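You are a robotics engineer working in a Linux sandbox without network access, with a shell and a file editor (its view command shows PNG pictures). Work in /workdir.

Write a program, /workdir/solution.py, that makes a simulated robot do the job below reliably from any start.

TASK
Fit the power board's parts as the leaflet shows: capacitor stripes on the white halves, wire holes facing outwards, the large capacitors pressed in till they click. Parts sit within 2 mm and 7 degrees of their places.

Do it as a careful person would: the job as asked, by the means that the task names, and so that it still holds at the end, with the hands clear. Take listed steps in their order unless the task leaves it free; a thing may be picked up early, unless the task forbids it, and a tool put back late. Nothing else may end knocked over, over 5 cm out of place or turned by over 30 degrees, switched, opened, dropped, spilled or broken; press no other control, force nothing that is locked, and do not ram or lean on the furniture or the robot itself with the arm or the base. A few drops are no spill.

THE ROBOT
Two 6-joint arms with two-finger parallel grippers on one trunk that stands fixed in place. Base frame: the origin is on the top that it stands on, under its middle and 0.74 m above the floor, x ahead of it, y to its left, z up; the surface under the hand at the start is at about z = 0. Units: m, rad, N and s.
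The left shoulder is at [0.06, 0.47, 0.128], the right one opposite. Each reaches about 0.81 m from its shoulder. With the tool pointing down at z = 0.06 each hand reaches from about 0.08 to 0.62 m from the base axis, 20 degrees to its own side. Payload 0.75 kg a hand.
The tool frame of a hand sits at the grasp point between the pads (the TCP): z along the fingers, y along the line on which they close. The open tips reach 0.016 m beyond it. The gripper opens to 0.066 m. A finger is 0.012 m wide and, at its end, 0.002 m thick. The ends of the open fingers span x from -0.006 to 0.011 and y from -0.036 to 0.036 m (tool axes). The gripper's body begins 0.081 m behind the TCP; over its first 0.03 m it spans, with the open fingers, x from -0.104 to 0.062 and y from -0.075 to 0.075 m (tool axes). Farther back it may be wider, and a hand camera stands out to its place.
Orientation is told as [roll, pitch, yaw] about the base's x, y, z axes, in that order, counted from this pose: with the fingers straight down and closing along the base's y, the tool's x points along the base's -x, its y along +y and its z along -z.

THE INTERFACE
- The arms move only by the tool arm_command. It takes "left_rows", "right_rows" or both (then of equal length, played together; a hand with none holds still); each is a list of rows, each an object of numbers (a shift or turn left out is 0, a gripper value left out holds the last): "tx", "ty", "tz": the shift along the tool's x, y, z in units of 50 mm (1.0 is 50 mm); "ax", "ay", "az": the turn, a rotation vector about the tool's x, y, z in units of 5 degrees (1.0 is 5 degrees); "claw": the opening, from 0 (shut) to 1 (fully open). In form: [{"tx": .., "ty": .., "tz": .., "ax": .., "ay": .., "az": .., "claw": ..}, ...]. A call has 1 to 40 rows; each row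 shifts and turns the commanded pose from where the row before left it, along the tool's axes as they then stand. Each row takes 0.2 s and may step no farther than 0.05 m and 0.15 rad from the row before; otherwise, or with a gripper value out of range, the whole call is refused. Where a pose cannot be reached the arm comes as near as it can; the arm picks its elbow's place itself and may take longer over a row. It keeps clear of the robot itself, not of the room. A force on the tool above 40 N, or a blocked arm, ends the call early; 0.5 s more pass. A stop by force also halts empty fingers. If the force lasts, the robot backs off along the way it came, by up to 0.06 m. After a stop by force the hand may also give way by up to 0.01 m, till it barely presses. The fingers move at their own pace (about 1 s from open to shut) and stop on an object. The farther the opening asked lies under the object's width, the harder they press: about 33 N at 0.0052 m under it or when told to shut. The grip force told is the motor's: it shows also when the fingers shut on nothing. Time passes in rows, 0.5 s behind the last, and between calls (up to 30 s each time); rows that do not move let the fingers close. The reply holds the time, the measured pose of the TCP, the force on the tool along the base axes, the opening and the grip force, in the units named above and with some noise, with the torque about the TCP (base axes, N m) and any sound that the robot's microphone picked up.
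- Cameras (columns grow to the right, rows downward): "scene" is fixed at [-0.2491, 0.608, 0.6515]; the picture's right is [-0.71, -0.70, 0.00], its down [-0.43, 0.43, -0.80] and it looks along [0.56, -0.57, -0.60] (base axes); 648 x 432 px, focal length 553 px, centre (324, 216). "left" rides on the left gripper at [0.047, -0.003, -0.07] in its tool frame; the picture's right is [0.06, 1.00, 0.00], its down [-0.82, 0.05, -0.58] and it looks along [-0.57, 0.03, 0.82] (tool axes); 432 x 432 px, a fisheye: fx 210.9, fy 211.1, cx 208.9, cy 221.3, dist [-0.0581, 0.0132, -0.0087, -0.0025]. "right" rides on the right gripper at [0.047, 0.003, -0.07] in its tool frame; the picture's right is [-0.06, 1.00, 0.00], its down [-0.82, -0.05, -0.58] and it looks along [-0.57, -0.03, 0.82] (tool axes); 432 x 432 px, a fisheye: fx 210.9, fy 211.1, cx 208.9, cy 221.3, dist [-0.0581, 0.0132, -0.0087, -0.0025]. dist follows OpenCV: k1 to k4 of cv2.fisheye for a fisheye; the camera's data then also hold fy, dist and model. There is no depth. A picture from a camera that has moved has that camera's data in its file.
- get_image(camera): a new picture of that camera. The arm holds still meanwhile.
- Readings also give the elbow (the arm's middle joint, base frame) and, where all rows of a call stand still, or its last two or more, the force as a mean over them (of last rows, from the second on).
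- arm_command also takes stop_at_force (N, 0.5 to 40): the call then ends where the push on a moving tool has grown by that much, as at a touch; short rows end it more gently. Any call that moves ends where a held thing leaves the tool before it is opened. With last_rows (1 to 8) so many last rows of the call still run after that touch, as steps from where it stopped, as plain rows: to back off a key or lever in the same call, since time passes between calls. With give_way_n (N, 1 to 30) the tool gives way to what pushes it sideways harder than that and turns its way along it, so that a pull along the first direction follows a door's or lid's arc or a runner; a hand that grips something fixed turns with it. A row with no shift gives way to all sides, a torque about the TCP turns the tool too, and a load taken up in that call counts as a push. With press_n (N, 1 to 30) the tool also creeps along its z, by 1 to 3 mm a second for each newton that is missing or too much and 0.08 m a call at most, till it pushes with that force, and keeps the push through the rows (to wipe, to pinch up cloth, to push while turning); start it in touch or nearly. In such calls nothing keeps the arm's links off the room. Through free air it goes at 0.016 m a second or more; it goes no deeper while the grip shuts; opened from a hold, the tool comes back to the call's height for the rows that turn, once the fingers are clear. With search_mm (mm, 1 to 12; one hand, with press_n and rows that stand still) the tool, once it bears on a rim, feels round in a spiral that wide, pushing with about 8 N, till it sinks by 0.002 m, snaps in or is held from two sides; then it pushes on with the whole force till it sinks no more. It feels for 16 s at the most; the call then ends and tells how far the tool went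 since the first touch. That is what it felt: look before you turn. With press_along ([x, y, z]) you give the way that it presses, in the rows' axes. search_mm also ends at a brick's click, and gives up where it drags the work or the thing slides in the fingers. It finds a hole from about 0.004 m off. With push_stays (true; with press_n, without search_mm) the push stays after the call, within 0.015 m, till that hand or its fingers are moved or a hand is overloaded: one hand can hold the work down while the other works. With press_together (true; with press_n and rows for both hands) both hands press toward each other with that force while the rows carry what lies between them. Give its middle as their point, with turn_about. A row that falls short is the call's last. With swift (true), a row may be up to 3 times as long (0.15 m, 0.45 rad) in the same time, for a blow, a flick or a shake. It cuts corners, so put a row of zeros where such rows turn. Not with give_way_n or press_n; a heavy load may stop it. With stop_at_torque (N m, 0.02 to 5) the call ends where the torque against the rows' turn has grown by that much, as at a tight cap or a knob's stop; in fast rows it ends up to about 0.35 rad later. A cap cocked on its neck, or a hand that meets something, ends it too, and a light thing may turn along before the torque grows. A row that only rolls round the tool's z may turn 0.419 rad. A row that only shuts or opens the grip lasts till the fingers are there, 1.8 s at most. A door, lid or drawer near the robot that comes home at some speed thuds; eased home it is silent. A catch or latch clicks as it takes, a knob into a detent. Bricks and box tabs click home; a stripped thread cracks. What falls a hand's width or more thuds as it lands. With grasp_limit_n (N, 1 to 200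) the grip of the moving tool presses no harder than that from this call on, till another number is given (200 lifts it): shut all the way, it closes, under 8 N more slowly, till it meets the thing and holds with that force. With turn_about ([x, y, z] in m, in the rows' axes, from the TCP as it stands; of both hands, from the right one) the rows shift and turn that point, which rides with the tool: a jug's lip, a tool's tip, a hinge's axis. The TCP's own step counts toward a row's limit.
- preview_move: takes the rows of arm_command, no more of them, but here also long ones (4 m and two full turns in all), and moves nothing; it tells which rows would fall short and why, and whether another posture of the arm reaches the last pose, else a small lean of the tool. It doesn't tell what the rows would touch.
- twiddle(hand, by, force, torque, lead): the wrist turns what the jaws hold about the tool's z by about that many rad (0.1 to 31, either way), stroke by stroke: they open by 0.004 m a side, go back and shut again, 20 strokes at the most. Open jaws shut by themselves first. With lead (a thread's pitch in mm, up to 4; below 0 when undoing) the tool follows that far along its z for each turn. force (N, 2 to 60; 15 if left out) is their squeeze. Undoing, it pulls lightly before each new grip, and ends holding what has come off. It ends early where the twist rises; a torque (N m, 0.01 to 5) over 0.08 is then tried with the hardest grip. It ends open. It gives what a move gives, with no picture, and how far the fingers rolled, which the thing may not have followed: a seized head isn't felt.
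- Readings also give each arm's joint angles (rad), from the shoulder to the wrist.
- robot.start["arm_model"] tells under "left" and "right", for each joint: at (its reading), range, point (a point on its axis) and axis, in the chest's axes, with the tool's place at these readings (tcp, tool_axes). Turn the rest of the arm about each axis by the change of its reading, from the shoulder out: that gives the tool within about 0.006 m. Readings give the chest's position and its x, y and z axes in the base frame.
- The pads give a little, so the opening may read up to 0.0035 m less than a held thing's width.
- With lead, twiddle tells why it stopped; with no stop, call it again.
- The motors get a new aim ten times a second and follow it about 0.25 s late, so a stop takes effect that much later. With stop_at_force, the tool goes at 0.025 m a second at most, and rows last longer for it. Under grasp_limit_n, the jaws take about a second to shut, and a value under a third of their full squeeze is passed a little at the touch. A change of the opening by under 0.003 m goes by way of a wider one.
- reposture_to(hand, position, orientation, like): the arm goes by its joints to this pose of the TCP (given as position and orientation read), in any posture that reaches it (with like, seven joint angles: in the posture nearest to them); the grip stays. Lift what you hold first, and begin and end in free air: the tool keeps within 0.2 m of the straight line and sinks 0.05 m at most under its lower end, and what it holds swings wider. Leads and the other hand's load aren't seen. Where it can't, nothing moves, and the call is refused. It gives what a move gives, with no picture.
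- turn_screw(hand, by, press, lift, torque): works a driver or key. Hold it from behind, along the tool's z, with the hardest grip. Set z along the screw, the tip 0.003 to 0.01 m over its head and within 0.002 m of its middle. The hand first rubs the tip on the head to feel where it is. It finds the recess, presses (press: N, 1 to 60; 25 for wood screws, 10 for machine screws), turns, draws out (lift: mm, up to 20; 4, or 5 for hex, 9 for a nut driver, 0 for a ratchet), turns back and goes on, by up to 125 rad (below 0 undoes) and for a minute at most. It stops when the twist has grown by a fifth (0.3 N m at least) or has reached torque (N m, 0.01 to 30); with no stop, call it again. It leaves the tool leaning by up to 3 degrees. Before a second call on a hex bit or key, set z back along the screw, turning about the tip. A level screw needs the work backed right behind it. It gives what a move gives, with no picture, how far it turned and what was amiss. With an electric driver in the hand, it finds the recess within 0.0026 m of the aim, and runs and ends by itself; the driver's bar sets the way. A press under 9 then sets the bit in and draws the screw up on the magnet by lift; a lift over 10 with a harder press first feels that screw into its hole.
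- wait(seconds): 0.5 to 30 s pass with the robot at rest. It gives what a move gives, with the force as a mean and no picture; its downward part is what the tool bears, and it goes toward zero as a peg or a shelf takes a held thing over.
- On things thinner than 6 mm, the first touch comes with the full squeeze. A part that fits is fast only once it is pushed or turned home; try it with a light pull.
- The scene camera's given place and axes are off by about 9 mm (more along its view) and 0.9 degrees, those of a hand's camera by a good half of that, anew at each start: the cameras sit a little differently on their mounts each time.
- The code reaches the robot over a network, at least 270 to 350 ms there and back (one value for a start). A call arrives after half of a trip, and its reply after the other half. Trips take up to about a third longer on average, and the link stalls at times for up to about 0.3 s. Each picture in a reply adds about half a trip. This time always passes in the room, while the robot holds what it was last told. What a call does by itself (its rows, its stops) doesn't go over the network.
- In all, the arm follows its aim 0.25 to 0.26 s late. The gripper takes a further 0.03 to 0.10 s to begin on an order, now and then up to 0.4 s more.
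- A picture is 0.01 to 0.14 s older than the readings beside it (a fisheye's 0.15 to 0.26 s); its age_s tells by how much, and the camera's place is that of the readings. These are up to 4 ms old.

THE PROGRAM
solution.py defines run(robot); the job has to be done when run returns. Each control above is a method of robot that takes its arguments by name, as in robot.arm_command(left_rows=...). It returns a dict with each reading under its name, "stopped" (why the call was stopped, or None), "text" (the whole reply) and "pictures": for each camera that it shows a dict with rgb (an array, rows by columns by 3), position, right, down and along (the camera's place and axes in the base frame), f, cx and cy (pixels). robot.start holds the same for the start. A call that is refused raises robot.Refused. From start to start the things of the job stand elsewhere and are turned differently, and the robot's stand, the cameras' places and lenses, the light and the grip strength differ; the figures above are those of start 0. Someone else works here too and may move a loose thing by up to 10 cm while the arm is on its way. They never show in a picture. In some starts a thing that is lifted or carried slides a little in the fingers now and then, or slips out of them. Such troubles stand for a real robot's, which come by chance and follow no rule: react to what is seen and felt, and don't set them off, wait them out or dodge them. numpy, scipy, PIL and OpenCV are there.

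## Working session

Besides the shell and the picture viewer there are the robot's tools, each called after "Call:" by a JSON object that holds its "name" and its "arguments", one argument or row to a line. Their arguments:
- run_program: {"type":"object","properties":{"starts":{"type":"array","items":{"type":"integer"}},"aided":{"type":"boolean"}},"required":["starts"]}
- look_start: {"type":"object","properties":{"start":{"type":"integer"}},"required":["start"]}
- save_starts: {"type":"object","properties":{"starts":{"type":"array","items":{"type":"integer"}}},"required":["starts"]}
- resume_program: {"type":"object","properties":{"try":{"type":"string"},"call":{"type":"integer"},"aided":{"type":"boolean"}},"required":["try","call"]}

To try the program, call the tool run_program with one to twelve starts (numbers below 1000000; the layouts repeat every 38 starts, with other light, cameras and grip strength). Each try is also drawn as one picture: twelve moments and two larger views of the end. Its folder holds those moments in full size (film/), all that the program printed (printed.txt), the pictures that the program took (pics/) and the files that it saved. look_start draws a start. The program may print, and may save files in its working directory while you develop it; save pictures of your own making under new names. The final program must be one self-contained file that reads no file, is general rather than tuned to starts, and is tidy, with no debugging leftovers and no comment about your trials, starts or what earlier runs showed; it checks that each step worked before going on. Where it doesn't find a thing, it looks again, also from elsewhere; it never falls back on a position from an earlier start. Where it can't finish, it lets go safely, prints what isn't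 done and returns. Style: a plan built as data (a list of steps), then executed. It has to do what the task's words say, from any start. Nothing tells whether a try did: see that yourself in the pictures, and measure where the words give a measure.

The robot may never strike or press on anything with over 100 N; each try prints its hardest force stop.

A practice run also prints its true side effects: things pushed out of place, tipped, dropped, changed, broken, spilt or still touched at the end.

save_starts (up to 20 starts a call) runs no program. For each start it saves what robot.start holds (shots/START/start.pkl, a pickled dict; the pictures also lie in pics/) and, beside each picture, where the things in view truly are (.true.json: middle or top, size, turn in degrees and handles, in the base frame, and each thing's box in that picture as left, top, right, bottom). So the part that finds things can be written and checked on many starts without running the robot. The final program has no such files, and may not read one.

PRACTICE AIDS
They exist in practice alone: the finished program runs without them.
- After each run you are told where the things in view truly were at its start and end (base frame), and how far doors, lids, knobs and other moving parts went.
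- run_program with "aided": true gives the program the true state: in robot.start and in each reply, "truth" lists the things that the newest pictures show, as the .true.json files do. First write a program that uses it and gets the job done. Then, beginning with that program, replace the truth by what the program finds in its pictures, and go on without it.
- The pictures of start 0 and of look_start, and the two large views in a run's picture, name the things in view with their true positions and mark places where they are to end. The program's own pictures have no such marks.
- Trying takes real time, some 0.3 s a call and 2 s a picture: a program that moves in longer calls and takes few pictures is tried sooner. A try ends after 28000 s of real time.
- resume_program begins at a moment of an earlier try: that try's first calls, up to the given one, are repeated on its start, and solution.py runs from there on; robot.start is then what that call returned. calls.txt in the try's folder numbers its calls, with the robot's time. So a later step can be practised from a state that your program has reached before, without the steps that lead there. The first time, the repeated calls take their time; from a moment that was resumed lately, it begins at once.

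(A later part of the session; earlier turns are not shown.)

Call:
{"name": "run_program", "arguments": {
  "starts": [0,2,4,5,6,15,19,20,27,29,34,35],
  "aided": true
}}

```text
start 0: the program crashed; ended at 546 s after 271 calls; force stops 0; side effects: none; picture: runs/024_start0/film.png
truly, at the start (base frame, m): buzzer middle [0.272, -0.169, 0.01], turned -128.0 degrees; film capacitor middle [0.078, 0.265, 0.006], turned -108.0 degrees; screw terminal middle [0.495, 0.408, 0.006], turned -89.0 degrees; screw terminal middle [0.423, 0.254, 0.019], turned 36.0 degrees; choke middle [0.164, 0.006, 0.014], turned 80.0 degrees; small capacitor middle [0.404, -0.099, 0.008], turned 71.0 degrees; small capacitor middle [0.472, 0.095, 0.008], turned -31.0 degrees; power relay middle [0.428, -0.093, 0.016], turned -129.0 degrees; power relay middle [0.401, 0.047, 0.016], turned 122.0 degrees; power relay middle [0.485, 0.291, 0.016], turned 133.0 degrees; transformer middle [0.344, 0.443, 0.017], turned 58.0 degrees; heat sink middle [0.167, -0.287, 0.022], turned 161.0 degrees; large capacitor middle [0.312, 0.257, 0.03], turned 82.0 degrees; large capacitor middle [0.209, 0.181, 0.029], turned 27.0 degrees; power board holder middle [0.275, -0.02, 0.014], turned -90.0 degrees; wide parts block middle [0.332, 0.258, 0.006], turned -90.0 degrees
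truly, at the end (base frame, m): buzzer middle [0.272, -0.169, 0.01], turned -128.0 degrees; film capacitor middle [0.078, 0.265, 0.006], turned -108.0 degrees; screw terminal middle [0.495, 0.408, 0.006], turned -89.0 degrees; screw terminal middle [0.223, 0.058, 0.028], turned -90.0 degrees; choke middle [0.164, 0.006, 0.014], turned 80.0 degrees; small capacitor middle [0.404, -0.099, 0.008], turned 71.0 degrees; small capacitor middle [0.472, 0.095, 0.008], turned -31.0 degrees; power relay middle [0.428, -0.093, 0.016], turned -129.0 degrees; power relay middle [0.401, 0.047, 0.016], turned 122.0 degrees; power relay middle [0.485, 0.291, 0.016], turned 133.0 degrees; transformer middle [0.344, 0.443, 0.017], turned 58.0 degrees; heat sink middle [0.167, -0.287, 0.022], turned 161.0 degrees; large capacitor middle [0.315, -0.05, 0.04], turned -90.0 degrees; large capacitor middle [0.315, -0.006, 0.04], turned -90.0 degrees; power board holder middle [0.275, -0.02, 0.014], turned -90.0 degrees; spacer middle [0.293, -0.363, 0.025], turned -90.0 degrees
solution.py")["run"](Robot())
  File "solution.py", line 2908, in run
    try: main(r)
         ~~~~^^^
  File "solution.py", line 2925, in main
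    names.remove(place.name); job.attempt(Step(f"fit {place}", job.fit, (place,), tries=3))
                              ~~~~~~~~~~~^^^^^^^^^^^^^^^^^^^^^^^^^^^^^^^^^^^^^^^^^^^^^^^^^^
  File "solution.py", line 2772, in new
    def new(*a, **k): return f(old, *a, **k)
                             ~^^^^^^^^^^^^^^
  File "solution.py", line 2900, in _
    return old(self, Step(step.title, traced, step.arguments, step.tries, step.vital))
  File "solution.py", line 2707, in attempt
    step.action(*step.arguments)
    ~~~~~~~~~~~^^^^^^^^^^^^^^^^^
  File "solution.py", line 2897, in traced
    try: action(*a)
         ~~~~~~^^^^
  File "solution.py", line 2658, in fit
    self.advance(place)
    ~~~~~~~~~~~~^^^^^^^
  File "solution.py", line 2652, in advance
    return self.insert(part, place, route.placing(part.holder, holds[0].grasp)[1])
           ~~~~~~~~~~~^^^^^^^^^^^^^^^^^^^^^^^^^^^^^^^^^^^^^^^^^^^^^^^^^^^^^^^^^^^^
  File "solution.py", line 2772, in new
    def new(*a, **k): return f(old, *a, **k)
                             ~^^^^^^^^^^^^^^
  File "solution.py", line 2875, in _
    T('insert', 'tilt %.0f' % (tilt_of(goal @ inverse(part.pose)) / DEG)); nest(old, self, part, place, goal)
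                                                                           ~~~~^^^^^^^^^^^^^^^^^^^^^^^^^^^^^^
  File "solution.py", line 2777, in nest
    try: return old(*a, **k)
                ~~~^^^^^^^^^
  File "solution.py", line 2562, in insert
    self.release(part)
    ~~~~~~~~~~~~^^^^^^
  File "solution.py", line 2191, in release
    self.let_go(arm, part.width + 0.008)
    ~~~~~~~~~~~^^^^^^^^^^^^^^^^^^^^^^^^^
  File "solution.py", line 2184, in let_go
    arm.move([arm.here() @ STAND_OFF], step=0.02, rest=1)
    ~~~~~~~~^^^^^^^^^^^^^^^^^^^^^^^^^^^^^^^^^^^^^^^^^^^^^
  File "solution.py", line 592, in move
    self.follow(path[1:], **options)
    ~~~~~~~~~~~^^^^^^^^^^^^^^^^^^^^^
  File "solution.py", line 521, in follow
    distance, angle = apart(self.nominal(before), self.nominal(self.at))
                                                  ~~~~~~~~~~~~^^^^^^^^^
  File "solution.py", line 360, in nominal
    return self.chain(q)[0]
           ~~~~~~~~~~^^^
  File "solution.py", line 352, in chain
    upper = rz(self.sign * q[0]) @ ry(q[1])
                           ~^^^
TypeError: 'NoneType' object is not subscriptable

start 2: the program ran to its end; ended at 303 s after 132 calls; force stops 0; side effects: none; picture: runs/024_start2/film.png
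truly, at the start (base frame, m): buzzer middle [0.41, 0.11, 0.01], turned -9.0 degrees; film capacitor middle [0.404, -0.132, 0.006], turned -110.0 degrees; screw terminal middle [0.456, 0.1, 0.006], turned 132.0 degrees; screw terminal middle [0.261, 0.118, 0.006], turned 170.0 degrees; choke middle [0.384, 0.42, 0.014], turned -132.0 degrees; small capacitor middle [0.426, 0.075, 0.008], turned -124.0 degrees; small capacitor middle [0.217, 0.246, 0.023], turned -160.0 degrees; power relay middle [0.475, -0.156, 0.016], turned -10.0 degrees; power relay middle [0.212, 0.34, 0.022], turned 32.0 degrees; power relay middle [0.125, 0.072, 0.016], turned -79.0 degrees; transformer middle [0.06, 0.084, 0.017], turned -144.0 degrees; heat sink middle [0.417, -0.042, 0.007], turned -30.0 degrees; large capacitor middle [0.305, 0.427, 0.013], turned 30.0 degrees; large capacitor middle [0.592, 0.302, 0.013], turned 87.0 degrees; clock module middle [0.409, -0.411, 0.017], turned -90.0 degrees; control knob middle [0.351, -0.387, 0.022], turned -90.0 degrees
truly, at the end (base frame, m): buzzer middle [0.41, 0.11, 0.01], turned -9.0 degrees; screw terminal middle [0.456, 0.1, 0.006], turned 132.0 degrees; screw terminal middle [0.261, 0.118, 0.006], turned 170.0 degrees; choke middle [0.384, 0.42, 0.014], turned -132.0 degrees; small capacitor middle [0.426, 0.075, 0.008], turned -124.0 degrees; small capacitor middle [0.217, 0.247, 0.023], turned -160.0 degrees; power relay middle [0.233, -0.024, 0.032], turned -90.0 degrees; power relay middle [0.125, 0.072, 0.016], turned -79.0 degrees; transformer middle [0.06, 0.084, 0.017], turned -144.0 degrees; heat sink middle [0.417, -0.042, 0.007], turned -30.0 degrees; large capacitor middle [0.305, 0.427, 0.013], turned 30.0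 degrees; large capacitor middle [0.592, 0.302, 0.013], turned 87.0 degrees; spacer middle [0.293, -0.363, 0.025], turned -90.0 degrees; spacer middle [0.235, -0.363, 0.025], turned -90.0 degrees; spacer middle [0.235, -0.411, 0.025], turned -90.0 degrees; thumb nut middle [0.293, -0.411, 0.021], turned -90.0 degrees

start 4: the program ran to its end; ended at 615 s after 319 calls; force stops 1, the hardest at 54 N; side effects: none; picture: runs/024_start4/film.png
truly, at the start (base frame, m): buzzer middle [0.46, 0.012, 0.01], turned 163.0 degrees; film capacitor middle [0.24, 0.324, 0.019], turned 78.0 degrees; screw terminal middle [0.422, -0.026, 0.006], turned -170.0 degrees; screw terminal middle [0.0, 0.168, 0.006], turned -65.0 degrees; choke middle [0.39, 0.117, 0.014], turned -165.0 degrees; small capacitor middle [0.139, -0.144, 0.008], turned 64.0 degrees; small capacitor middle [0.483, 0.223, 0.008], turned -125.0 degrees; power relay middle [0.43, -0.136, 0.016], turned 53.0 degrees; power relay middle [0.125, 0.122, 0.016], turned 1.0 degrees; power relay middle [0.244, 0.424, 0.016], turned -107.0 degrees; transformer middle [0.338, 0.425, 0.017], turned 74.0 degrees; heat sink middle [0.274, -0.236, 0.028], turned 6.0 degrees; large capacitor middle [0.462, 0.387, 0.013], turned 36.0 degrees; large capacitor middle [0.37, 0.33, 0.03], turned 26.0 degrees; clock module middle [0.409, -0.411, 0.017], turned -90.0 degrees; control knob middle [0.351, -0.387, 0.022], turned -90.0 degrees
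truly, at the end (base frame, m): buzzer middle [0.46, 0.012, 0.01], turned 163.0 degrees; film capacitor middle [0.261, 0.05, 0.029], turned -90.0 degrees; screw terminal middle [0.422, -0.026, 0.006], turned -170.0 degrees; screw terminal middle [0.0, 0.168, 0.006], turned -65.0 degrees; choke middle [0.39, 0.117, 0.014], turned -165.0 degrees; small capacitor middle [0.139, -0.144, 0.008], turned 64.0 degrees; small capacitor middle [0.483, 0.223, 0.008], turned -125.0 degrees; power relay middle [0.43, -0.136, 0.016], turned 53.0 degrees; power relay middle [0.125, 0.122, 0.016], turned 1.0 degrees; power relay middle [0.244, 0.424, 0.016], turned -107.0 degrees; transformer middle [0.338, 0.425, 0.017], turned 74.0 degrees; heat sink middle [0.219, -0.243, 0.028], turned 4.0 degrees; large capacitor middle [0.462, 0.387, 0.013], turned 36.0 degrees; large capacitor middle [0.315, -0.006, 0.04], turned -90.0 degrees; spacer middle [0.293, -0.364, 0.025], turned -90.0 degrees; spacer middle [0.235, -0.363, 0.025], turned -90.0 degrees
fit the heat sink at (72, 42) mm of the board: the right arm was stopped: stopped in row 2 (right hand): the held thing left the tool; the commanded pose is now the measured one
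fit the heat sink at (72, 42) mm of the board: the right arm was stopped: stopped in row 4 (right hand): the held thing left the tool; the commanded pose is now the measured one
fit the heat sink at (72, 42) mm of the board: the right arm was stopped: stopped in row 2 (right hand): the held thing left the tool; the commanded pose is now the measured one

start 5: the program ran to its end; ended at 332 s after 149 calls; force stops 0; side effects: none; picture: runs/024_start5/film.png
truly, at the start (base frame, m): buzzer middle [0.39, -0.117, 0.01], turned 18.0 degrees; film capacitor middle [0.406, 0.108, 0.006], turned -120.0 degrees; screw terminal middle [0.378, 0.019, 0.006], turned -116.0 degrees; screw terminal middle [0.154, 0.335, 0.006], turned -12.0 degrees; choke middle [0.186, 0.191, 0.01], turned -87.0 degrees; small capacitor middle [0.394, -0.175, 0.008], turned 147.0 degrees; small capacitor middle [0.248, 0.321, 0.023], turned 20.0 degrees; power relay middle [0.316, -0.234, 0.023], turned -127.0 degrees; power relay middle [0.374, 0.405, 0.016], turned -118.0 degrees; power relay middle [0.238, 0.412, 0.016], turned -146.0 degrees; transformer middle [0.147, 0.261, 0.017], turned 160.0 degrees; heat sink middle [0.113, -0.135, 0.007], turned 72.0 degrees; large capacitor middle [0.158, 0.054, 0.013], turned -68.0 degrees; large capacitor middle [0.618, 0.249, 0.013], turned 15.0 degrees; clock module middle [0.409, -0.411, 0.017], turned -90.0 degrees; control knob middle [0.351, -0.387, 0.022], turned -90.0 degrees
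truly, at the end (base frame, m): buzzer middle [0.39, -0.117, 0.01], turned 18.0 degrees; film capacitor middle [0.406, 0.108, 0.006], turned -120.0 degrees; screw terminal middle [0.378, 0.019, 0.006], turned -116.0 degrees; screw terminal middle [0.154, 0.335, 0.006], turned -12.0 degrees; choke middle [0.186, 0.191, 0.01], turned -87.0 degrees; small capacitor middle [0.394, -0.175, 0.008], turned 147.0 degrees; small capacitor middle [0.248, 0.321, 0.023], turned 20.0 degrees; power relay middle [0.233, -0.024, 0.032], turned -90.0 degrees; power relay middle [0.374, 0.405, 0.016], turned -118.0 degrees; power relay middle [0.238, 0.412, 0.016], turned -146.0 degrees; transformer middle [0.147, 0.261, 0.017], turned 160.0 degrees; heat sink middle [0.113, -0.135, 0.007], turned 72.0 degrees; large capacitor middle [0.158, 0.054, 0.013], turned -68.0 degrees; spacer middle [0.293, -0.363, 0.025], turned -90.0 degrees; spacer middle [0.235, -0.363, 0.025], turned -90.0 degrees; spacer middle [0.235, -0.411, 0.025], turned -90.0 degrees

start 6: the program ran to its end; ended at 507 s after 225 calls; force stops 0; side effects: none; picture: runs/024_start6/film.png
truly, at the start (base frame, m): buzzer middle [0.342, -0.271, 0.016], turned 4.0 degrees; film capacitor middle [0.455, 0.29, 0.019], turned 119.0 degrees; screw terminal middle [0.369, -0.104, 0.006], turned -100.0 degrees; screw terminal middle [0.312, 0.095, 0.006], turned -147.0 degrees; choke middle [0.119, 0.188, 0.014], turned -127.0 degrees; small capacitor middle [0.412, -0.142, 0.008], turned -17.0 degrees; small capacitor middle [0.282, 0.219, 0.022], turned -179.0 degrees; power relay middle [0.451, -0.075, 0.016], turned 137.0 degrees; power relay middle [0.427, 0.038, 0.016], turned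 162.0 degrees; power relay middle [0.295, 0.375, 0.016], turned -54.0 degrees; transformer middle [0.184, 0.383, 0.017], turned -67.0 degrees; heat sink middle [0.504, -0.25, 0.007], turned 168.0 degrees; large capacitor middle [0.389, 0.214, 0.03], turned 119.0 degrees; large capacitor middle [0.112, 0.024, 0.013], turned -133.0 degrees; power board holder middle [0.275, -0.07, 0.014], turned -90.0 degrees; leaflet middle [0.588, 0.011, 0.133], turned -89.0 degrees
truly, at the end (base frame, m): buzzer middle [0.275, -0.154, 0.026], turned 90.0 degrees; film capacitor middle [0.261, 0.0, 0.029], turned 90.0 degrees; screw terminal middle [0.369, -0.104, 0.006], turned -100.0 degrees; screw terminal middle [0.312, 0.095, 0.006], turned -147.0 degrees; choke middle [0.119, 0.188, 0.014], turned -127.0 degrees; small capacitor middle [0.412, -0.142, 0.008], turned -17.0 degrees; small capacitor middle [0.28, 0.219, 0.022], turned -179.0 degrees; power relay middle [0.451, -0.075, 0.016], turned 137.0 degrees; power relay middle [0.427, 0.038, 0.016], turned 162.0 degrees; power relay middle [0.295, 0.375, 0.016], turned -54.0 degrees; transformer middle [0.184, 0.383, 0.017], turned -67.0 degrees; heat sink middle [0.504, -0.25, 0.007], turned 168.0 degrees; large capacitor middle [0.387, 0.216, 0.03], turned 120.0 degrees; large capacitor middle [0.112, 0.024, 0.013], turned -133.0 degrees; spacer middle [0.235, -0.365, 0.025], turned -90.0 degrees; thumb nut middle [0.293, -0.365, 0.021], turned -90.0 degrees

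start 15: the program ran to its end; ended at 175 s after 85 calls; force stops 0; side effects: none; picture: runs/024_start15/film.png
truly, at the start (base frame, m): buzzer middle [0.453, -0.043, 0.01], turned 173.0 degrees; film capacitor middle [0.407, 0.084, 0.006], turned -26.0 degrees; screw terminal middle [0.101, -0.04, 0.006], turned -26.0 degrees; screw terminal middle [0.206, 0.414, 0.006], turned -117.0 degrees; choke middle [0.25, 0.13, 0.014], turned -51.0 degrees; small capacitor middle [0.159, -0.103, 0.008], turned 30.0 degrees; small capacitor middle [0.418, 0.25, 0.022], turned -36.0 degrees; power relay middle [0.402, -0.147, 0.016], turned -132.0 degrees; power relay middle [0.078, 0.336, 0.016], turned 35.0 degrees; power relay middle [0.446, 0.039, 0.016], turned 65.0 degrees; transformer middle [0.389, -0.021, 0.017], turned -81.0 degrees; heat sink middle [0.14, -0.184, 0.007], turned 154.0 degrees; large capacitor middle [0.13, 0.264, 0.013], turned -53.0 degrees; power board holder middle [0.275, -0.02, 0.014], turned -90.0 degrees; narrow parts block middle [0.325, -0.215, 0.006], turned -90.0 degrees; wide parts block middle [0.332, 0.258, 0.006], turned -90.0 degrees
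truly, at the end (base frame, m): buzzer middle [0.453, -0.043, 0.01], turned 173.0 degrees; film capacitor middle [0.407, 0.084, 0.006], turned -26.0 degrees; screw terminal middle [0.101, -0.04, 0.006], turned -26.0 degrees; screw terminal middle [0.206, 0.414, 0.006], turned -117.0 degrees; choke middle [0.25, 0.13, 0.014], turned -51.0 degrees; small capacitor middle [0.159, -0.103, 0.008], turned 30.0 degrees; small capacitor middle [0.418, 0.25, 0.022], turned -36.0 degrees; power relay middle [0.078, 0.336, 0.016], turned 35.0 degrees; power relay middle [0.446, 0.039, 0.016], turned 65.0 degrees; transformer middle [0.389, -0.021, 0.017], turned -81.0 degrees; heat sink middle [0.14, -0.184, 0.007], turned 154.0 degrees; large capacitor middle [0.13, 0.264, 0.013], turned -53.0 degrees; large capacitor middle [0.57, 0.268, 0.013], turned -125.0 degrees; spacer middle [0.293, -0.363, 0.025], turned -90.0 degrees; spacer middle [0.235, -0.363, 0.025], turned -90.0 degrees; spacer middle [0.235, -0.411, 0.025], turned -90.0 degrees

start 19: the program ran to its end; ended at 571 s after 279 calls; force stops 0; side effects: none; picture: runs/024_start19/film.png
truly, at the start (base frame, m): buzzer middle [0.344, -0.239, 0.017], turned -66.0 degrees; film capacitor middle [0.137, 0.338, 0.006], turned -123.0 degrees; screw terminal middle [0.081, 0.099, 0.006], turned 170.0 degrees; screw terminal middle [0.261, 0.331, 0.006], turned -151.0 degrees; choke middle [0.338, 0.371, 0.014], turned 21.0 degrees; small capacitor middle [0.457, -0.138, 0.008], turned 63.0 degrees; small capacitor middle [0.447, 0.0, 0.008], turned -104.0 degrees; power relay middle [0.435, -0.241, 0.016], turned -38.0 degrees; power relay middle [0.389, -0.041, 0.016], turned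 179.0 degrees; power relay middle [0.105, 0.026, 0.016], turned 146.0 degrees; transformer middle [0.205, 0.158, 0.02], turned -54.0 degrees; heat sink middle [0.133, -0.134, 0.007], turned 28.0 degrees; large capacitor middle [0.237, 0.267, 0.03], turned 42.0 degrees; large capacitor middle [0.503, 0.266, 0.013], turned -7.0 degrees; power board holder middle [0.275, -0.07, 0.014], turned -90.0 degrees; leaflet middle [0.603, -0.052, 0.133], turned -89.0 degrees
truly, at the end (base frame, m): buzzer middle [0.275, -0.154, 0.026], turned -89.0 degrees; film capacitor middle [0.137, 0.338, 0.006], turned -123.0 degrees; screw terminal middle [0.081, 0.099, 0.006], turned 170.0 degrees; screw terminal middle [0.261, 0.331, 0.006], turned -151.0 degrees; choke middle [0.338, 0.371, 0.014], turned 21.0 degrees; small capacitor middle [0.457, -0.138, 0.008], turned 63.0 degrees; small capacitor middle [0.447, 0.0, 0.008], turned -104.0 degrees; power relay middle [0.435, -0.241, 0.016], turned -38.0 degrees; power relay middle [0.389, -0.041, 0.016], turned 179.0 degrees; power relay middle [0.105, 0.026, 0.016], turned 146.0 degrees; transformer middle [0.205, 0.158, 0.02], turned -54.0 degrees; heat sink middle [0.133, -0.134, 0.007], turned 28.0 degrees; large capacitor middle [0.315, -0.056, 0.04], turned -90.0 degrees; large capacitor middle [0.503, 0.266, 0.013], turned -7.0 degrees; spacer middle [0.235, -0.365, 0.025], turned -90.0 degrees; thumb nut middle [0.293, -0.365, 0.021], turned -90.0 degrees

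start 20: the program ran to its end; ended at 452 s after 205 calls; force stops 0; side effects: none; picture: runs/024_start20/film.png
truly, at the start (base frame, m): buzzer middle [0.281, -0.104, 0.016], turned 178.0 degrees; film capacitor middle [0.203, 0.234, 0.006], turned -27.0 degrees; screw terminal middle [0.478, 0.414, 0.006], turned -141.0 degrees; screw terminal middle [0.328, 0.238, 0.006], turned 89.0 degrees; choke middle [0.417, 0.506, 0.014], turned 113.0 degrees; small capacitor middle [0.39, 0.122, 0.008], turned 47.0 degrees; small capacitor middle [0.37, 0.208, 0.008], turned 152.0 degrees; power relay middle [0.393, 0.058, 0.016], turned -160.0 degrees; power relay middle [0.097, 0.019, 0.016], turned 148.0 degrees; power relay middle [0.031, 0.29, 0.016], turned 139.0 degrees; transformer middle [0.111, 0.243, 0.017], turned 173.0 degrees; heat sink middle [0.352, -0.029, 0.007], turned 48.0 degrees; large capacitor middle [0.367, 0.362, 0.029], turned 173.0 degrees; large capacitor middle [0.25, 0.541, 0.013], turned -16.0 degrees; power board holder middle [0.225, 0.08, 0.014], turned -90.0 degrees; narrow parts block middle [0.228, -0.118, 0.006], turned -92.0 degrees
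truly, at the end (base frame, m): buzzer middle [0.225, -0.004, 0.026], turned -90.0 degrees; film capacitor middle [0.203, 0.234, 0.006], turned -27.0 degrees; screw terminal middle [0.478, 0.414, 0.006], turned -141.0 degrees; screw terminal middle [0.328, 0.238, 0.006], turned 89.0 degrees; choke middle [0.417, 0.506, 0.014], turned 113.0 degrees; small capacitor middle [0.39, 0.122, 0.008], turned 47.0 degrees; small capacitor middle [0.37, 0.208, 0.008], turned 152.0 degrees; power relay middle [0.393, 0.058, 0.016], turned -160.0 degrees; power relay middle [0.097, 0.019, 0.016], turned 148.0 degrees; power relay middle [0.031, 0.29, 0.016], turned 139.0 degrees; transformer middle [0.111, 0.243, 0.017], turned 173.0 degrees; heat sink middle [0.352, -0.029, 0.007], turned 48.0 degrees; large capacitor middle [0.265, 0.094, 0.04], turned -90.0 degrees; large capacitor middle [0.25, 0.541, 0.013], turned -16.0 degrees; thumb nut middle [0.243, -0.311, 0.021], turned -90.0 degrees; wide parts block middle [0.282, 0.358, 0.006], turned -90.0 degrees

start 27: the program ran to its end; ended at 173 s after 85 calls; force stops 0; side effects: none; picture: runs/024_start27/film.png
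truly, at the start (base frame, m): buzzer middle [0.436, -0.324, 0.01], turned 155.0 degrees; film capacitor middle [0.102, 0.038, 0.006], turned 150.0 degrees; screw terminal middle [0.354, 0.005, 0.006], turned -87.0 degrees; screw terminal middle [0.362, 0.372, 0.006], turned 105.0 degrees; choke middle [0.387, 0.008, 0.014], turned -169.0 degrees; small capacitor middle [0.195, -0.202, 0.011], turned -118.0 degrees; small capacitor middle [0.353, -0.036, 0.008], turned 5.0 degrees; power relay middle [0.33, -0.163, 0.016], turned 162.0 degrees; power relay middle [0.066, 0.353, 0.016], turned 124.0 degrees; power relay middle [0.109, -0.099, 0.016], turned 6.0 degrees; transformer middle [0.153, 0.206, 0.023], turned -118.0 degrees; heat sink middle [0.127, -0.275, 0.007], turned -32.0 degrees; large capacitor middle [0.275, 0.421, 0.013], turned 9.0 degrees; large capacitor middle [0.194, 0.399, 0.013], turned -158.0 degrees; clock module middle [0.359, -0.461, 0.017], turned -90.0 degrees; blade fuse middle [0.359, -0.413, 0.017], turned -90.0 degrees
truly, at the end (base frame, m): buzzer middle [0.436, -0.324, 0.01], turned 155.0 degrees; film capacitor middle [0.102, 0.038, 0.006], turned 150.0 degrees; screw terminal middle [0.354, 0.005, 0.006], turned -87.0 degrees; screw terminal middle [0.362, 0.372, 0.006], turned 105.0 degrees; choke middle [0.387, 0.008, 0.014], turned -169.0 degrees; small capacitor middle [0.195, -0.202, 0.011], turned -118.0 degrees; small capacitor middle [0.353, -0.036, 0.008], turned 5.0 degrees; power relay middle [0.33, -0.163, 0.016], turned 162.0 degrees; power relay middle [0.066, 0.353, 0.016], turned 124.0 degrees; power relay middle [0.109, -0.099, 0.016], turned 6.0 degrees; transformer middle [0.153, 0.206, 0.023], turned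 -118.0 degrees; heat sink middle [0.127, -0.275, 0.007], turned -32.0 degrees; large capacitor middle [0.275, 0.421, 0.013], turned 9.0 degrees; large capacitor middle [0.194, 0.399, 0.013], turned -158.0 degrees; thumb nut middle [0.243, -0.365, 0.021], turned -90.0 degrees; spacer middle [0.243, -0.413, 0.025], turned -90.0 degrees

start 29: the program ran to its end; ended at 182 s after 85 calls; force stops 0; side effects: none; picture: runs/024_start29/film.png
truly, at the start (base frame, m): buzzer middle [0.169, -0.16, 0.01], turned -157.0 degrees; film capacitor middle [0.157, 0.35, 0.006], turned -10.0 degrees; screw terminal middle [0.379, 0.069, 0.006], turned 175.0 degrees; screw terminal middle [0.209, 0.244, 0.019], turned -21.0 degrees; choke middle [0.331, 0.179, 0.014], turned -25.0 degrees; small capacitor middle [0.231, -0.224, 0.008], turned 155.0 degrees; small capacitor middle [0.177, 0.163, 0.008], turned 86.0 degrees; power relay middle [0.418, -0.052, 0.016], turned -79.0 degrees; power relay middle [0.065, 0.181, 0.016], turned -151.0 degrees; power relay middle [0.429, 0.028, 0.016], turned -23.0 degrees; transformer middle [0.31, 0.375, 0.023], turned 0.0 degrees; heat sink middle [0.137, 0.054, 0.007], turned -81.0 degrees; large capacitor middle [0.393, 0.134, 0.013], turned -3.0 degrees; large capacitor middle [0.293, 0.487, 0.013], turned -46.0 degrees; narrow parts block middle [0.325, -0.165, 0.006], turned -90.0 degrees; power board holder middle [0.275, 0.03, 0.014], turned -90.0 degrees
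truly, at the end (base frame, m): buzzer middle [0.169, -0.16, 0.01], turned -157.0 degrees; film capacitor middle [0.157, 0.35, 0.006], turned -10.0 degrees; screw terminal middle [0.379, 0.069, 0.006], turned 175.0 degrees; screw terminal middle [0.209, 0.244, 0.019], turned -21.0 degrees; choke middle [0.331, 0.179, 0.014], turned -25.0 degrees; small capacitor middle [0.231, -0.224, 0.008], turned 155.0 degrees; small capacitor middle [0.177, 0.163, 0.008], turned 86.0 degrees; power relay middle [0.418, -0.052, 0.016], turned -79.0 degrees; power relay middle [0.065, 0.181, 0.016], turned -151.0 degrees; power relay middle [0.429, 0.028, 0.016], turned -23.0 degrees; transformer middle [0.31, 0.375, 0.023], turned 0.0 degrees; heat sink middle [0.137, 0.054, 0.007], turned -81.0 degrees; large capacitor middle [0.393, 0.134, 0.013], turned -3.0 degrees; large capacitor middle [0.293, 0.487, 0.013], turned -46.0 degrees; spacer middle [0.235, -0.361, 0.025], turned -90.0 degrees; thumb nut middle [0.293, -0.361, 0.021], turned -90.0 degrees

start 34: the program ran to its end; ended at 327 s after 142 calls; force stops 0; side effects: none; picture: runs/024_start34/film.png
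truly, at the start (base frame, m): buzzer middle [0.397, -0.062, 0.01], turned -120.0 degrees; film capacitor middle [0.071, -0.134, 0.006], turned -21.0 degrees; screw terminal middle [0.098, 0.014, 0.006], turned -119.0 degrees; screw terminal middle [0.119, -0.06, 0.006], turned 21.0 degrees; choke middle [0.234, 0.378, 0.014], turned 62.0 degrees; small capacitor middle [0.479, 0.246, 0.008], turned 161.0 degrees; power relay middle [0.126, -0.298, 0.021], turned -143.0 degrees; power relay middle [0.095, 0.174, 0.016], turned 68.0 degrees; power relay middle [0.122, 0.312, 0.016], turned 134.0 degrees; transformer middle [0.398, 0.043, 0.017], turned 169.0 degrees; heat sink middle [0.379, -0.133, 0.007], turned -141.0 degrees; large capacitor middle [0.364, 0.265, 0.03], turned -30.0 degrees; large capacitor middle [0.063, 0.144, 0.013], turned -3.0 degrees; power board holder middle [0.225, -0.07, 0.014], turned -90.0 degrees; wide parts block middle [0.282, 0.208, 0.006], turned -90.0 degrees; leaflet middle [0.554, -0.025, 0.133], turned -88.0 degrees
truly, at the end (base frame, m): buzzer middle [0.397, -0.062, 0.01], turned -120.0 degrees; film capacitor middle [0.071, -0.134, 0.006], turned -21.0 degrees; screw terminal middle [0.098, 0.014, 0.006], turned -119.0 degrees; screw terminal middle [0.119, -0.06, 0.006], turned 21.0 degrees; small capacitor middle [0.016, -0.084, 0.008], turned -47.0 degrees; small capacitor middle [0.479, 0.246, 0.008], turned 161.0 degrees; power relay middle [0.126, -0.298, 0.021], turned -143.0 degrees; power relay middle [0.095, 0.174, 0.016], turned 68.0 degrees; power relay middle [0.122, 0.312, 0.016], turned 134.0 degrees; transformer middle [0.398, 0.043, 0.017], turned 169.0 degrees; heat sink middle [0.379, -0.133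, 0.007], turned -141.0 degrees; large capacitor middle [0.265, -0.056, 0.04], turned -90.0 degrees; large capacitor middle [0.063, 0.144, 0.013], turned -3.0 degrees; thumb nut middle [0.243, -0.365, 0.021], turned -90.0 degrees; spacer middle [0.243, -0.413, 0.025], turned -90.0 degrees; terminal plug middle [0.301, -0.365, 0.017], turned -90.0 degrees

start 35: the program ran to its end; ended at 180 s after 85 calls; force stops 0; side effects: none; picture: runs/024_start35/film.png
truly, at the start (base frame, m): buzzer middle [0.441, -0.1, 0.01], turned -11.0 degrees; film capacitor middle [0.441, 0.131, 0.006], turned -173.0 degrees; screw terminal middle [0.165, -0.061, 0.006], turned 96.0 degrees; screw terminal middle [0.111, 0.338, 0.006], turned -160.0 degrees; choke middle [0.394, -0.032, 0.014], turned 45.0 degrees; small capacitor middle [0.419, 0.047, 0.008], turned 48.0 degrees; small capacitor middle [0.463, 0.054, 0.008], turned 170.0 degrees; power relay middle [0.127, 0.024, 0.016], turned 43.0 degrees; power relay middle [0.472, 0.487, 0.016], turned 86.0 degrees; power relay middle [0.502, 0.424, 0.016], turned -115.0 degrees; transformer middle [0.448, 0.186, 0.02], turned 123.0 degrees; heat sink middle [0.405, -0.184, 0.028], turned -29.0 degrees; large capacitor middle [0.094, 0.153, 0.013], turned -2.0 degrees; large capacitor middle [0.158, 0.101, 0.013], turned 18.0 degrees; clock module middle [0.409, -0.361, 0.017], turned -90.0 degrees; leaflet middle [0.589, -0.51, 0.133], turned -90.0 degrees
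truly, at the end (base frame, m): buzzer middle [0.441, -0.1, 0.01], turned -11.0 degrees; film capacitor middle [0.441, 0.131, 0.006], turned -173.0 degrees; screw terminal middle [0.165, -0.061, 0.006], turned 96.0 degrees; screw terminal middle [0.111, 0.338, 0.006], turned -160.0 degrees; choke middle [0.394, -0.032, 0.014], turned 45.0 degrees; small capacitor middle [0.419, 0.047, 0.008], turned 48.0 degrees; small capacitor middle [0.463, 0.054, 0.008], turned 170.0 degrees; power relay middle [0.127, 0.024, 0.016], turned 43.0 degrees; power relay middle [0.472, 0.487, 0.016], turned 86.0 degrees; power relay middle [0.502, 0.424, 0.016], turned -115.0 degrees; transformer middle [0.448, 0.186, 0.02], turned 123.0 degrees; heat sink middle [0.405, -0.184, 0.028], turned -29.0 degrees; large capacitor middle [0.094, 0.153, 0.013], turned -2.0 degrees; large capacitor middle [0.158, 0.101, 0.013], turned 18.0 degrees; thumb nut middle [0.293, -0.361, 0.021], turned -90.0 degrees; spacer middle [0.235, -0.361, 0.025], turned -90.0 degrees
```

```bash
cd /workdir/runs; for s in 0 2 4 5 6; do echo "#### $s"; cut -c1-190 024_start$s/trace.txt | grep -v "^ *[0-9]* *board q\|slide 0\.\|^  \|^Trace"; done
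```

```text
#### 0
 114  calibrated 16 [  0.    0.  -90.2] [273.3 -21.2  22. ] cpu 8
 114  == find the parts cpu 8
 174  surveyed 15 blocks 2 cpu 53
 174  wedged large capacitor [207. 182.  32.] t2 foot 6.1 large capacitor [310. 258.  33.] t0 foot 6.7 screw terminal [422. 254.  21.] t1 foot 6.2
 174  == fit the screw terminal at (-80, -52) mm of the board cpu 53
 210  examined screw terminal 0.37 -> screw terminal [422. 254.  21.] t1 foot 6.3 0.56 true [423. 254.  19.] t2
 210  rocking l(15,90,h10) way -54 [46, -22] cpu 0.2
 219  spot 0.71 [ 0. -0. -0.] [-0.4 -0.2  1.1]
 226  closed l(15,90,h10) width 11.5/11.6
 234  tip 46 True at 43 z2.7 w 0.0 1.0 1.2 1.2 0.8 -0.3 F 14 18 18 22 22 22 M0.61
 238  free True 0.94 block [(6, 0), (6, 0)] opening 11.2 11.2
 266  held 0.66 1395 rival 1346 [-0. -3.  0.] [-0.1  0.3  2.2] sway [-0.2  0.9  0.6]
 266  route l(18,90,h11) 0.0 cpu 0.1
 266  insert tilt 18
 277   peck aim [0. 0.] hover [ 0.5 -0.2 -0.1] [0.9 0.4 4.3] end [0.1 0.4 0.1] [-0.3 -0.2 -4.4] F3
 278   bear 7 [0.3 0.5 0.1] [-0.5 -0.   0.2] F6
 288  seat screw terminal 2 0.53 [ 1.5 -0.7  0.1] [ 0.  -0.1  0.6] true [ 2.1 -0.2] z+0.6 yaw 0 tilt 0
 288  == fit the large capacitor at (-16, 40) mm of the board cpu 56
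 296  examined large capacitor 0.36 -> large capacitor [208. 181.  32.] t0 foot 6.1 0.58 true [210. 180.  29.] t0
 296  rocking l(0,90,h20) way 78 [46, -46] cpu 0.2
 302  spot 0.67 [-1.  0. -0.] [-0.3 -0.2  0.4]
 308  closed l(0,90,h20) width 23.2/24.8
 316  tip 46 True at 44 z5.4 w 0.6 1.3 1.8 1.8 1.1 0.3 F 5 6 8 6 18 25 M0.88
 320  free True 0.83 block [(6, 0), (6, 0)] opening 23.5 23.5
 351  held 0.69 2710  [-1.  6.  6.] [-0.7  0.2 -2.6] sway [-0.2  1.9  0.6]
 351  route l(6,180,h16) 0.0 cpu 0.3
 351  insert tilt 6
 379   HEARD snap
 379   bear 9 [-0.3  0.3 -0. ] [-1.2  1.6 -3.9] F14
 379   peck aim [0. 0.] hover [0.  0.3 0.1] [-1.   1.5  2.9] end [-0.3  0.3 -0. ] [-1.2  1.6 -3.9] F14
 380   bear 10 [-0.   0.3 -0.1] [-1.2  1.7  2. ] F14
 396  seat large capacitor 2 0.62 [-0.1  2.1  0. ] [-0.2  0.4  0.9] true [ 2. -0.] z+1.1 yaw 0 tilt 2
 396  == fit the large capacitor at (26, 40) mm of the board cpu 63
 403  examined large capacitor 0.32 -> large capacitor [309. 260.  33.] t1 foot 7.1 0.42 true [310. 260.  30.] t0
 403  rocking l(15,0,h20) way 104 [-46, 46] cpu 0.2
 410  spot 0.74 [-1.  1. -0.] [-0.7 -0.3  0.4]
 417  closed l(15,0,h20) width 23.5/24.8
 424  tip -46 True at -44 z3.5 w 0.5 1.5 2.2 1.5 0.3 0.0 F 12 10 13 13 14 18 M0.79
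 431  free False 0.55 block [(6, 0), (6, 0)] opening 23.5 23.5
 445  tip 46 True at 44 z3.3 w 0.0 0.0 0.0 0.0 0.0 0.0 0.0 0.0 0.0 0.0 0.0 0.0 F 8 7 7 8 10 11 8 8 9 13 15 18 M0.37
 452  free False 0.58 block [(6, 0), (6, 0)] opening 23.5 23.5
 466  tip -46 True at -45 z3.5 w 0.0 0.0 0.0 0.0 0.0 0.0 0.0 0.0 0.0 0.0 0.0 0.0 F 14 16 17 17 17 17 14 16 15 14 14 15 M0.40
 473  free False 0.57 block [(6, 0), (6, 0)] opening 23.5 23.5
 487  tip 46 True at 44 z2.8 w 0.0 0.0 0.0 0.0 0.0 0.0 0.0 0.0 0.0 0.0 0.0 0.0 F 5 4 6 5 5 9 6 7 7 15 18 18 M0.37
 492  free True 0.60 block [(6, 0), (6, 0)] opening 23.5 23.5
 516  held 0.71 2818 rival 2586 [ 0. 12. -6.] [ 0.6  0.3 -4.1] sway [-0.5  2.   0.6]
 516  route l(2,180,h15) 0.0 cpu 0.0
 516  insert tilt 2
 540   HEARD snap
 540   peck aim [0. 0.] hover [-0.   0.1 -0.1] [0.9 0.6 5. ] end [-0.7  0.9  0.1] [ 0.9 -0.  -4.9] F10
 542   bear 10 [-1.1  1.2  0. ] [1.1 0.  1. ] F15
 546  CRASH Traceback (most recent call last):
TypeError: 'NoneType' object is not subscriptable

 546  end cpu 69
#### 2
 112  calibrated 16 [  0.    0.  -90.3] [274.2 -20.9  22. ] cpu 10
 112  == find the parts cpu 10
 171  surveyed 14 blocks 2 cpu 50
 171  wedged power relay [211. 341.  25.] t0 foot 6.3
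 171  == fit the power relay at (2, -42) mm of the board cpu 50
 207  examined power relay 0.32 -> power relay [211. 341.  25.] t1 foot 6.1 0.55 true [212. 340.  22.] t0
 207  rocking l(0,0,h10) way 32 [46, -46] cpu 0.2
 216  spot 0.86 [-1. -1. -0.] [ 0.2 -0.1 -0. ]
 221  closed l(0,0,h10) width 11.8/12.8
 229  tip 46 True at 44 z3.5 w 0.2 0.3 0.4 0.3 0.1 0.0 F 9 14 20 20 24 28 M0.41
 233  free True 0.89 block [(6, 0), (6, 0)] opening 11.8 11.8
 258  held 0.66 1180  [-0.  0.  0.] [-0.1  0.1 -0.3] sway [-0.1  0.3  0.7]
 258  route l(0,0,h9) 0.0 cpu 0.1
 258  insert tilt 0
 282   peck aim [0. 0.] hover [-0.2 -0.2  0. ] [0.2 0.  3. ] end [-0.5  0.3  0.2] [-1.   0.5 -3.8] F3
 283   bear 7 [-0.6  0.4  0.2] [-1.   0.4 -0.1] F13
 299  seat power relay 2 0.68 [ 1.3 -0.7  0.2] [-0.5  0.7 -0.1] true [2.2 0. ] z+0.6 yaw 0 tilt 0
 299  == back cpu 55
 303  end cpu 55
#### 4
 113  calibrated 16 [  0.    0.  -90.3] [279.6 -22.9  22. ] cpu 8
 113  == find the parts cpu 8
 173  surveyed 15 blocks 2 cpu 77
 173  wedged film capacitor [246. 323.  21.] t1 foot 5.6 heat sink [ 276. -237.   30.] t0 foot 5.7 large capacitor [376. 329.  32.] t1 foot 6.2
 173  == fit the film capacitor at (-72, -14) mm of the board cpu 77
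 210  examined film capacitor 0.65 -> film capacitor [245. 323.  21.] t3 foot 5.0 0.63 true [240. 324.  19.] t3
 210  rocking l(15,90,h12) way -12 [46, -46] cpu 0.1
 218  spot 0.92 [-0. -0.  0.] [ 0.4 -0.4 -0.2]
 224  closed l(15,90,h12) width 9.9/10.6
 231  tip 46 True at 45 z3.9 w 0.0 0.0 0.0 -0.3 0.0 -0.3 F 20 20 23 24 29 31 M0.32
 236  free True 0.97 block [(6, 0), (6, 0)] opening 9.6 9.9
 262  held 0.79 1559 rival 1559 [-0.  0.  0.] [ 0.5 -0.2 -0.8] sway [-0.1 -0.9  1.3]
 262  route l(15,90,h9) 0.0 cpu 0.1
 262  insert tilt 15
 275   peck aim [0. 0.] hover [ 0.1 -0.4  0. ] [0.5 0.2 2.3] end [-0.1  0.3 -0. ] [-0.5  0.5 -5.4] F0
 276   bear 7 [-0.1  0.3 -0.1] [-0.7  0.5  0.3] F11
 286  seat film capacitor 2 0.91 [ 1.1 -0.7 -0.5] [-0.3  0.   0. ] true [ 2.1 -0.3] z+0.6 yaw 0 tilt 0
 286  == fit the heat sink at (72, 42) mm of the board cpu 81
 296  examined heat sink 0.43 -> heat sink [ 276. -236.   31.] t0 foot 6.2 0.48 true [ 274. -236.   28.] t0
 296  rocking r(0,90,h18) way 96 [46, -38] cpu 0.1
 305  spot 0.59 [-0. -0. -0.] [-0.1 -0.1 -0.3]
 311  closed r(0,90,h18) width 12.7/12.6
 318  tip 46 True at 42 z15.8 w 0.6 0.6 0.8 0.6 0.6 0.3 F 7 14 21 19 32 35 M0.96
 325  free False 0.14 block [(29, 42), (36, 42)] opening 13.0 12.7
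 338  tip -38 True at -36 z2.6 w 0.0 0.0 0.3 0.0 0.0 -0.2 0.0 0.0 0.3 0.3 0.0 F 20 5 10 3 -2 -5 3 -2 11 26 31 M0.81
 344  free False 0.34 block [(26, 35), (32, 34)] opening 12.7 11.7
 352  STOPPED right stopped in row 2 (right hand): the held thing left the tool; the commanded pose is now the measured one
 353  tip 46 None at 12 z-8.1 w -0.5 -0.5 -0.5 -0.5 -1.3 -2.0 -12.7 -12.7 F 16 16 10 -0 1 13 1 6 M0.61
 358  TROUBLE the right arm was stopped: stopped in row 2 (right hand): the held thing left the tool; the commanded pose is now the measured one ['tip', 'move', 'follow', 'send']
 370  examined heat sink 0.48 -> heat sink [ 256. -241.   31.] t1 foot 5.9 0.50 true [ 253. -241.   28.] t0
 370  rocking r(0,0,h18) way 180 [-46, 46] cpu 0.1
 381  spot 0.61 [ 0. -1.  0.] [ 0.2 -0.3 -0.3]
 389  closed r(0,0,h18) width 34.6/34.8
 391  tip -46 False at -15 z-0.3 w 1.3 4.9 F 2 7 M1.66
 399  STOPPED right stopped in row 2 (right hand): the force on the tool passed its limit at 54 N (the readings are from after the stop); the commanded pose is now the measured one
 400  tip 46 None at 26 z9.2 w 1.0 0.2 0.2 1.0 1.3 1.3 1.0 F -0 5 5 8 21 6 9 M1.36
 404  STOPPED right stopped in row 4 (right hand): the held thing left the tool; the commanded pose is now the measured one
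 406  TROUBLE the right arm was stopped: stopped in row 4 (right hand): the held thing left the tool; the commanded pose is now the measured one ['let_go', 'move', 'follow', 'send']
 419  examined heat sink 0.50 -> heat sink [ 238. -253.   31.] t0 foot 6.5 0.43 true [ 236. -253.   28.] t0
 419  rocking r(0,90,h18) way 88 [46, -30] cpu 0.1
 428  spot 0.59 [-0.  0. -0.] [ 0.6 -0.3 -0.1]
 433  closed r(0,90,h18) width 12.7/12.6
 441  tip 46 True at 43 z16.1 w 0.6 0.3 0.3 0.3 0.0 0.3 F 11 9 19 20 32 35 M1.10
 447  free False -0.25 block [(28, 41), (36, 43)] opening 13.0 12.7
 459  tip -30 True at -28 z-0.3 w 0.0 0.0 0.0 0.0 -0.2 -0.2 -0.2 0.0 0.3 0.6 F 19 2 -1 3 5 -3 -5 2 6 27 M0.78
 466  free False 0.32 block [(23, 27), (29, 27)] opening 13.3 12.5
 478  tip 46 True at 43 z15.6 w 0.0 -0.2 -0.5 -0.5 -0.2 -0.2 0.3 -0.2 0.0 -0.2 F 6 -2 -3 -1 -1 16 20 26 31 35 M1.03
 484  free False 0.04 block [(28, 42), (36, 43)] opening 12.5 12.0
 486  STOPPED right stopped in row 2 (right hand): the held thing left the tool; the commanded pose is now the measured one
 487  tip -30 None at 33 z4.5 w -12.7 -12.7 F -0 1 M0.18
 492  TROUBLE the right arm was stopped: stopped in row 2 (right hand): the held thing left the tool; the commanded pose is now the measured one ['tip', 'move', 'follow', 'send']
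 494  == fit the large capacitor at (-16, 40) mm of the board cpu 95
 500  examined large capacitor 0.32 -> large capacitor [377. 329.  33.] t1 foot 6.9 0.51 true [370. 330.  30.] t0
 500  rocking l(15,60,h20) way -6 [-46, 46] cpu 0.3
 510  spot 0.72 [-0.  0.  0.] [-0.4 -0.3  0.5]
 517  closed l(15,60,h20) width 23.4/24.8
 522  tip -46 False at -28 z0.1 w 0.0 1.0 2.6 4.7 F 6 4 5 4 M1.21
 534  tip 46 True at 45 z0.9 w 0.5 0.0 0.3 0.5 0.3 0.3 1.0 1.3 0.8 0.0 F 11 11 10 14 10 2 2 4 8 12 M1.10
 539  free True 0.69 block [(6, 0), (6, 0)] opening 23.4 23.4
 566  held 0.73 2656  [ 0. -1. -2.] [ 2.5 -0.2 -6.9] sway [-0.5  1.5  0.6]
 566  route l(14,180,h12) 0.0 cpu 0.3
 566  insert tilt 14
 590   bear 9 [-0.5  0.6  0.6] [-1.5  0.5 -3.4] F9
 590   peck aim [0. 0.] hover [-0.1 -0.1  0. ] [0.7 0.3 3.7] end [-0.5  0.6  0.6] [-1.5  0.5 -3.4] F9
 592   HEARD snap
 592   bear 10 [-0.9  0.4  0.9] [-1.5  0.6  1. ] F13
 612  seat large capacitor 2 0.63 [-0.2  0.1  0.2] [-0.7  0.1  0.9] true [ 1.8 -0.1] z+1.1 yaw 0 tilt 0
 612  == back cpu 101
 615  end cpu 101
#### 5
 118  calibrated 16 [  0.    0.  -89.6] [272.8 -20.1  22. ] cpu 9
 118  == find the parts cpu 9
 179  surveyed 14 blocks 2 cpu 55
 179  wedged power relay [ 315. -231.   25.] t0 foot 6.3
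 179  == fit the power relay at (2, -42) mm of the board cpu 55
 216  examined power relay 0.27 -> power relay [ 315. -231.   25.] t0 foot 6.8 0.38 true [ 316. -234.   23.] t1
 216  rocking r(0,90,h10) way 144 [-38, 46] cpu 0.2
 224  spot 0.65 [ 0. -1. -0.] [ 0.1 -0.1  0.2]
 232  closed r(0,90,h10) width 27.8/29.0
 238  tip -38 True at -35 z8.9 w 0.9 1.2 1.2 0.6 0.6 F 14 18 23 22 27 M1.06
 246  free False -0.20 block [(10, 7), (19, 9)] opening 28.4 28.4
 260  tip 46 True at 43 z11.7 w 0.6 0.6 0.6 0.6 0.3 0.3 0.3 0.3 0.3 0.3 0.3 F 16 12 11 10 10 16 17 20 22 23 26 M0.33
 264  free True 0.97 block [(6, 0), (6, 0)] opening 28.1 28.1
 297  held 0.64 1161 rival 910 [ 0. 13. -2.] [-2.1 -0.1  0.3] sway [-0.2 -0.2  0.6]
 297  route r(13,88,h8) 0.0 cpu 0.1
 297  insert tilt 13
 315   peck aim [0. 0.] hover [ 0.5 -0.1  0.4] [0.1 0.7 2. ] end [ 0.3 -0.5  0.7] [-0.3 -0.6 -4.9] F2
 317   bear 7 [ 0.3 -0.5  0.7] [-0.2 -0.6  1. ] F11
 328  seat power relay 2 0.64 [ 0.7 -2.7 -0.1] [1.1 0.3 0.3] true [ 1.7 -0. ] z+0.6 yaw -0 tilt 0
 328  == back cpu 59
 332  end cpu 59
#### 6
 115  calibrated 16 [  0.    0.  -89.8] [278.6 -70.2  22. ] cpu 9
 115  == find the parts cpu 9
 177  surveyed 18 blocks 2 cpu 59
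 177  wedged film capacitor [457. 293.  21.] t0 foot 5.7 buzzer [ 346. -268.   19.] t0 foot 5.8
 177  == fit the film capacitor at (-72, -14) mm of the board cpu 59
 216  examined film capacitor 0.47 -> film capacitor [457. 292.  21.] t1 foot 5.2 0.73 true [455. 290.  19.] t2
 216  rocking l(15,90,h11) way 29 [-38, 30] cpu 0.2
 220  spot 0.87 [-1.  0. -0.] [ 0.1  0.2 -0.3]
 229  closed l(15,90,h11) width 9.9/10.6
 236  tip -38 True at -37 z3.5 w 0.2 0.2 0.4 0.6 0.6 0.4 F 6 6 5 8 19 18 M0.36
 241  free True 0.78 block [(6, 0), (6, 0)] opening 10.3 9.9
 273  held 0.77 1591 rival 1589 [ -38.   -2. -176.] [-0.1  0.1 -1.1] sway [-0.5 -0.8  1.3]
 273  route l(8,90,h10) 0.0 cpu 0.1
 273  insert tilt 8
 293   bear 3 [-0.3 -0.3 -0.6] [ 0.8  0.  -4.5] F3
 293   peck aim [-0.  0.] hover [-0.3  0.1 -0.7] [-0.2  0.1  2. ] end [-0.3 -0.3 -0.6] [ 0.8  0.  -4.5] F3
 294   bear 7 [-0.3 -0.3 -0.5] [ 0.9 -0.2 -0.3] F8
 305  seat film capacitor 2 0.83 [-2.1 -0.  -0.4] [ 0.1 -0.4 -0.1] true [2.  0.2] z+0.6 yaw -0 tilt 0
 305  == fit the buzzer at (82, 0) mm of the board cpu 63
 312  examined buzzer 0.49 -> buzzer [ 345. -268.   19.] t0 foot 5.8 0.59 true [ 342. -271.   16.] t0
 312  rocking r(0,0,h10) way 179 [-46, 38] cpu 0.5
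 323  spot 0.82 [-1.  0.  0.] [ 0.1 -0.1 -0.7]
 329  closed r(0,0,h10) width 16.6/17.6
 336  tip -46 True at -44 z6.0 w 0.0 0.0 0.0 0.0 0.0 0.0 F 16 16 18 19 22 25 M0.22
 341  free True 0.92 block [(6, 0), (6, 0)] opening 16.6 16.6
 371  held 0.67 907 rival 906 [   3.    1. -171.] [-0.9  0.1 -0.8] sway [1.2 0.6 0.6]
 371  route  cpu 0.4
 371  PUT_DOWN buzzer
 392  examined buzzer 0.59 -> buzzer [  79. -104.    8.] t90 foot -0.4 0.75 true [  78. -104.    9.] t90
 392  route l(105,0,h5) r(0,90,h9) 5.7 cpu 0.5
 406  spot 0.76 [ 0. -0. -1.] [-0.3 -0.7  0.1]
 411  closed l(105,0,h5) width 16.6/17.6
 413  route l(105,0,h5) r(0,90,h9) 4.7 cpu 0.3
 422  spot 0.68 [-0.  1.  1.] [ 1.  -0.4 -0.4]
 429  closed r(0,90,h9) width 16.6/17.6
 432  route r(0,180,h8) 0.0 cpu 0.0
 462  held 0.67 906 rival 905 [  0.   1. -13.] [0.4 0.1 2.3] sway [ 1.   2.  -0.3]
 462  route r(1,180,h10) 0.0 cpu 0.0
 462  insert tilt 1
 477   bear 3 [ 0.1  0.4 -0.5] [ 0.   0.6 -2.8] F4
 477   peck aim [0. 0.] hover [-0.4 -0.4 -0.4] [1.7 0.3 4.1] end [ 0.1  0.4 -0.5] [ 0.   0.6 -2.8] F4
 483   peck aim [ 0.  -0.5] hover [-0.  -0.9  0.1] [ 2.8 -2.7  9.1] end [1.2 0.7 0.1] [-0.   0.8 -3. ] F4
 484   bear 7 [1.1 0.6 0.1] [0.1 0.3 0.8] F4
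 500  seat buzzer 2 0.78 [-0.9  0.7 -0. ] [ 0.   0.2 -0.1] true [ 2.  -0.2] z+0.2 yaw -0 tilt 0
 500  == back cpu 75
 507  end cpu 75
```

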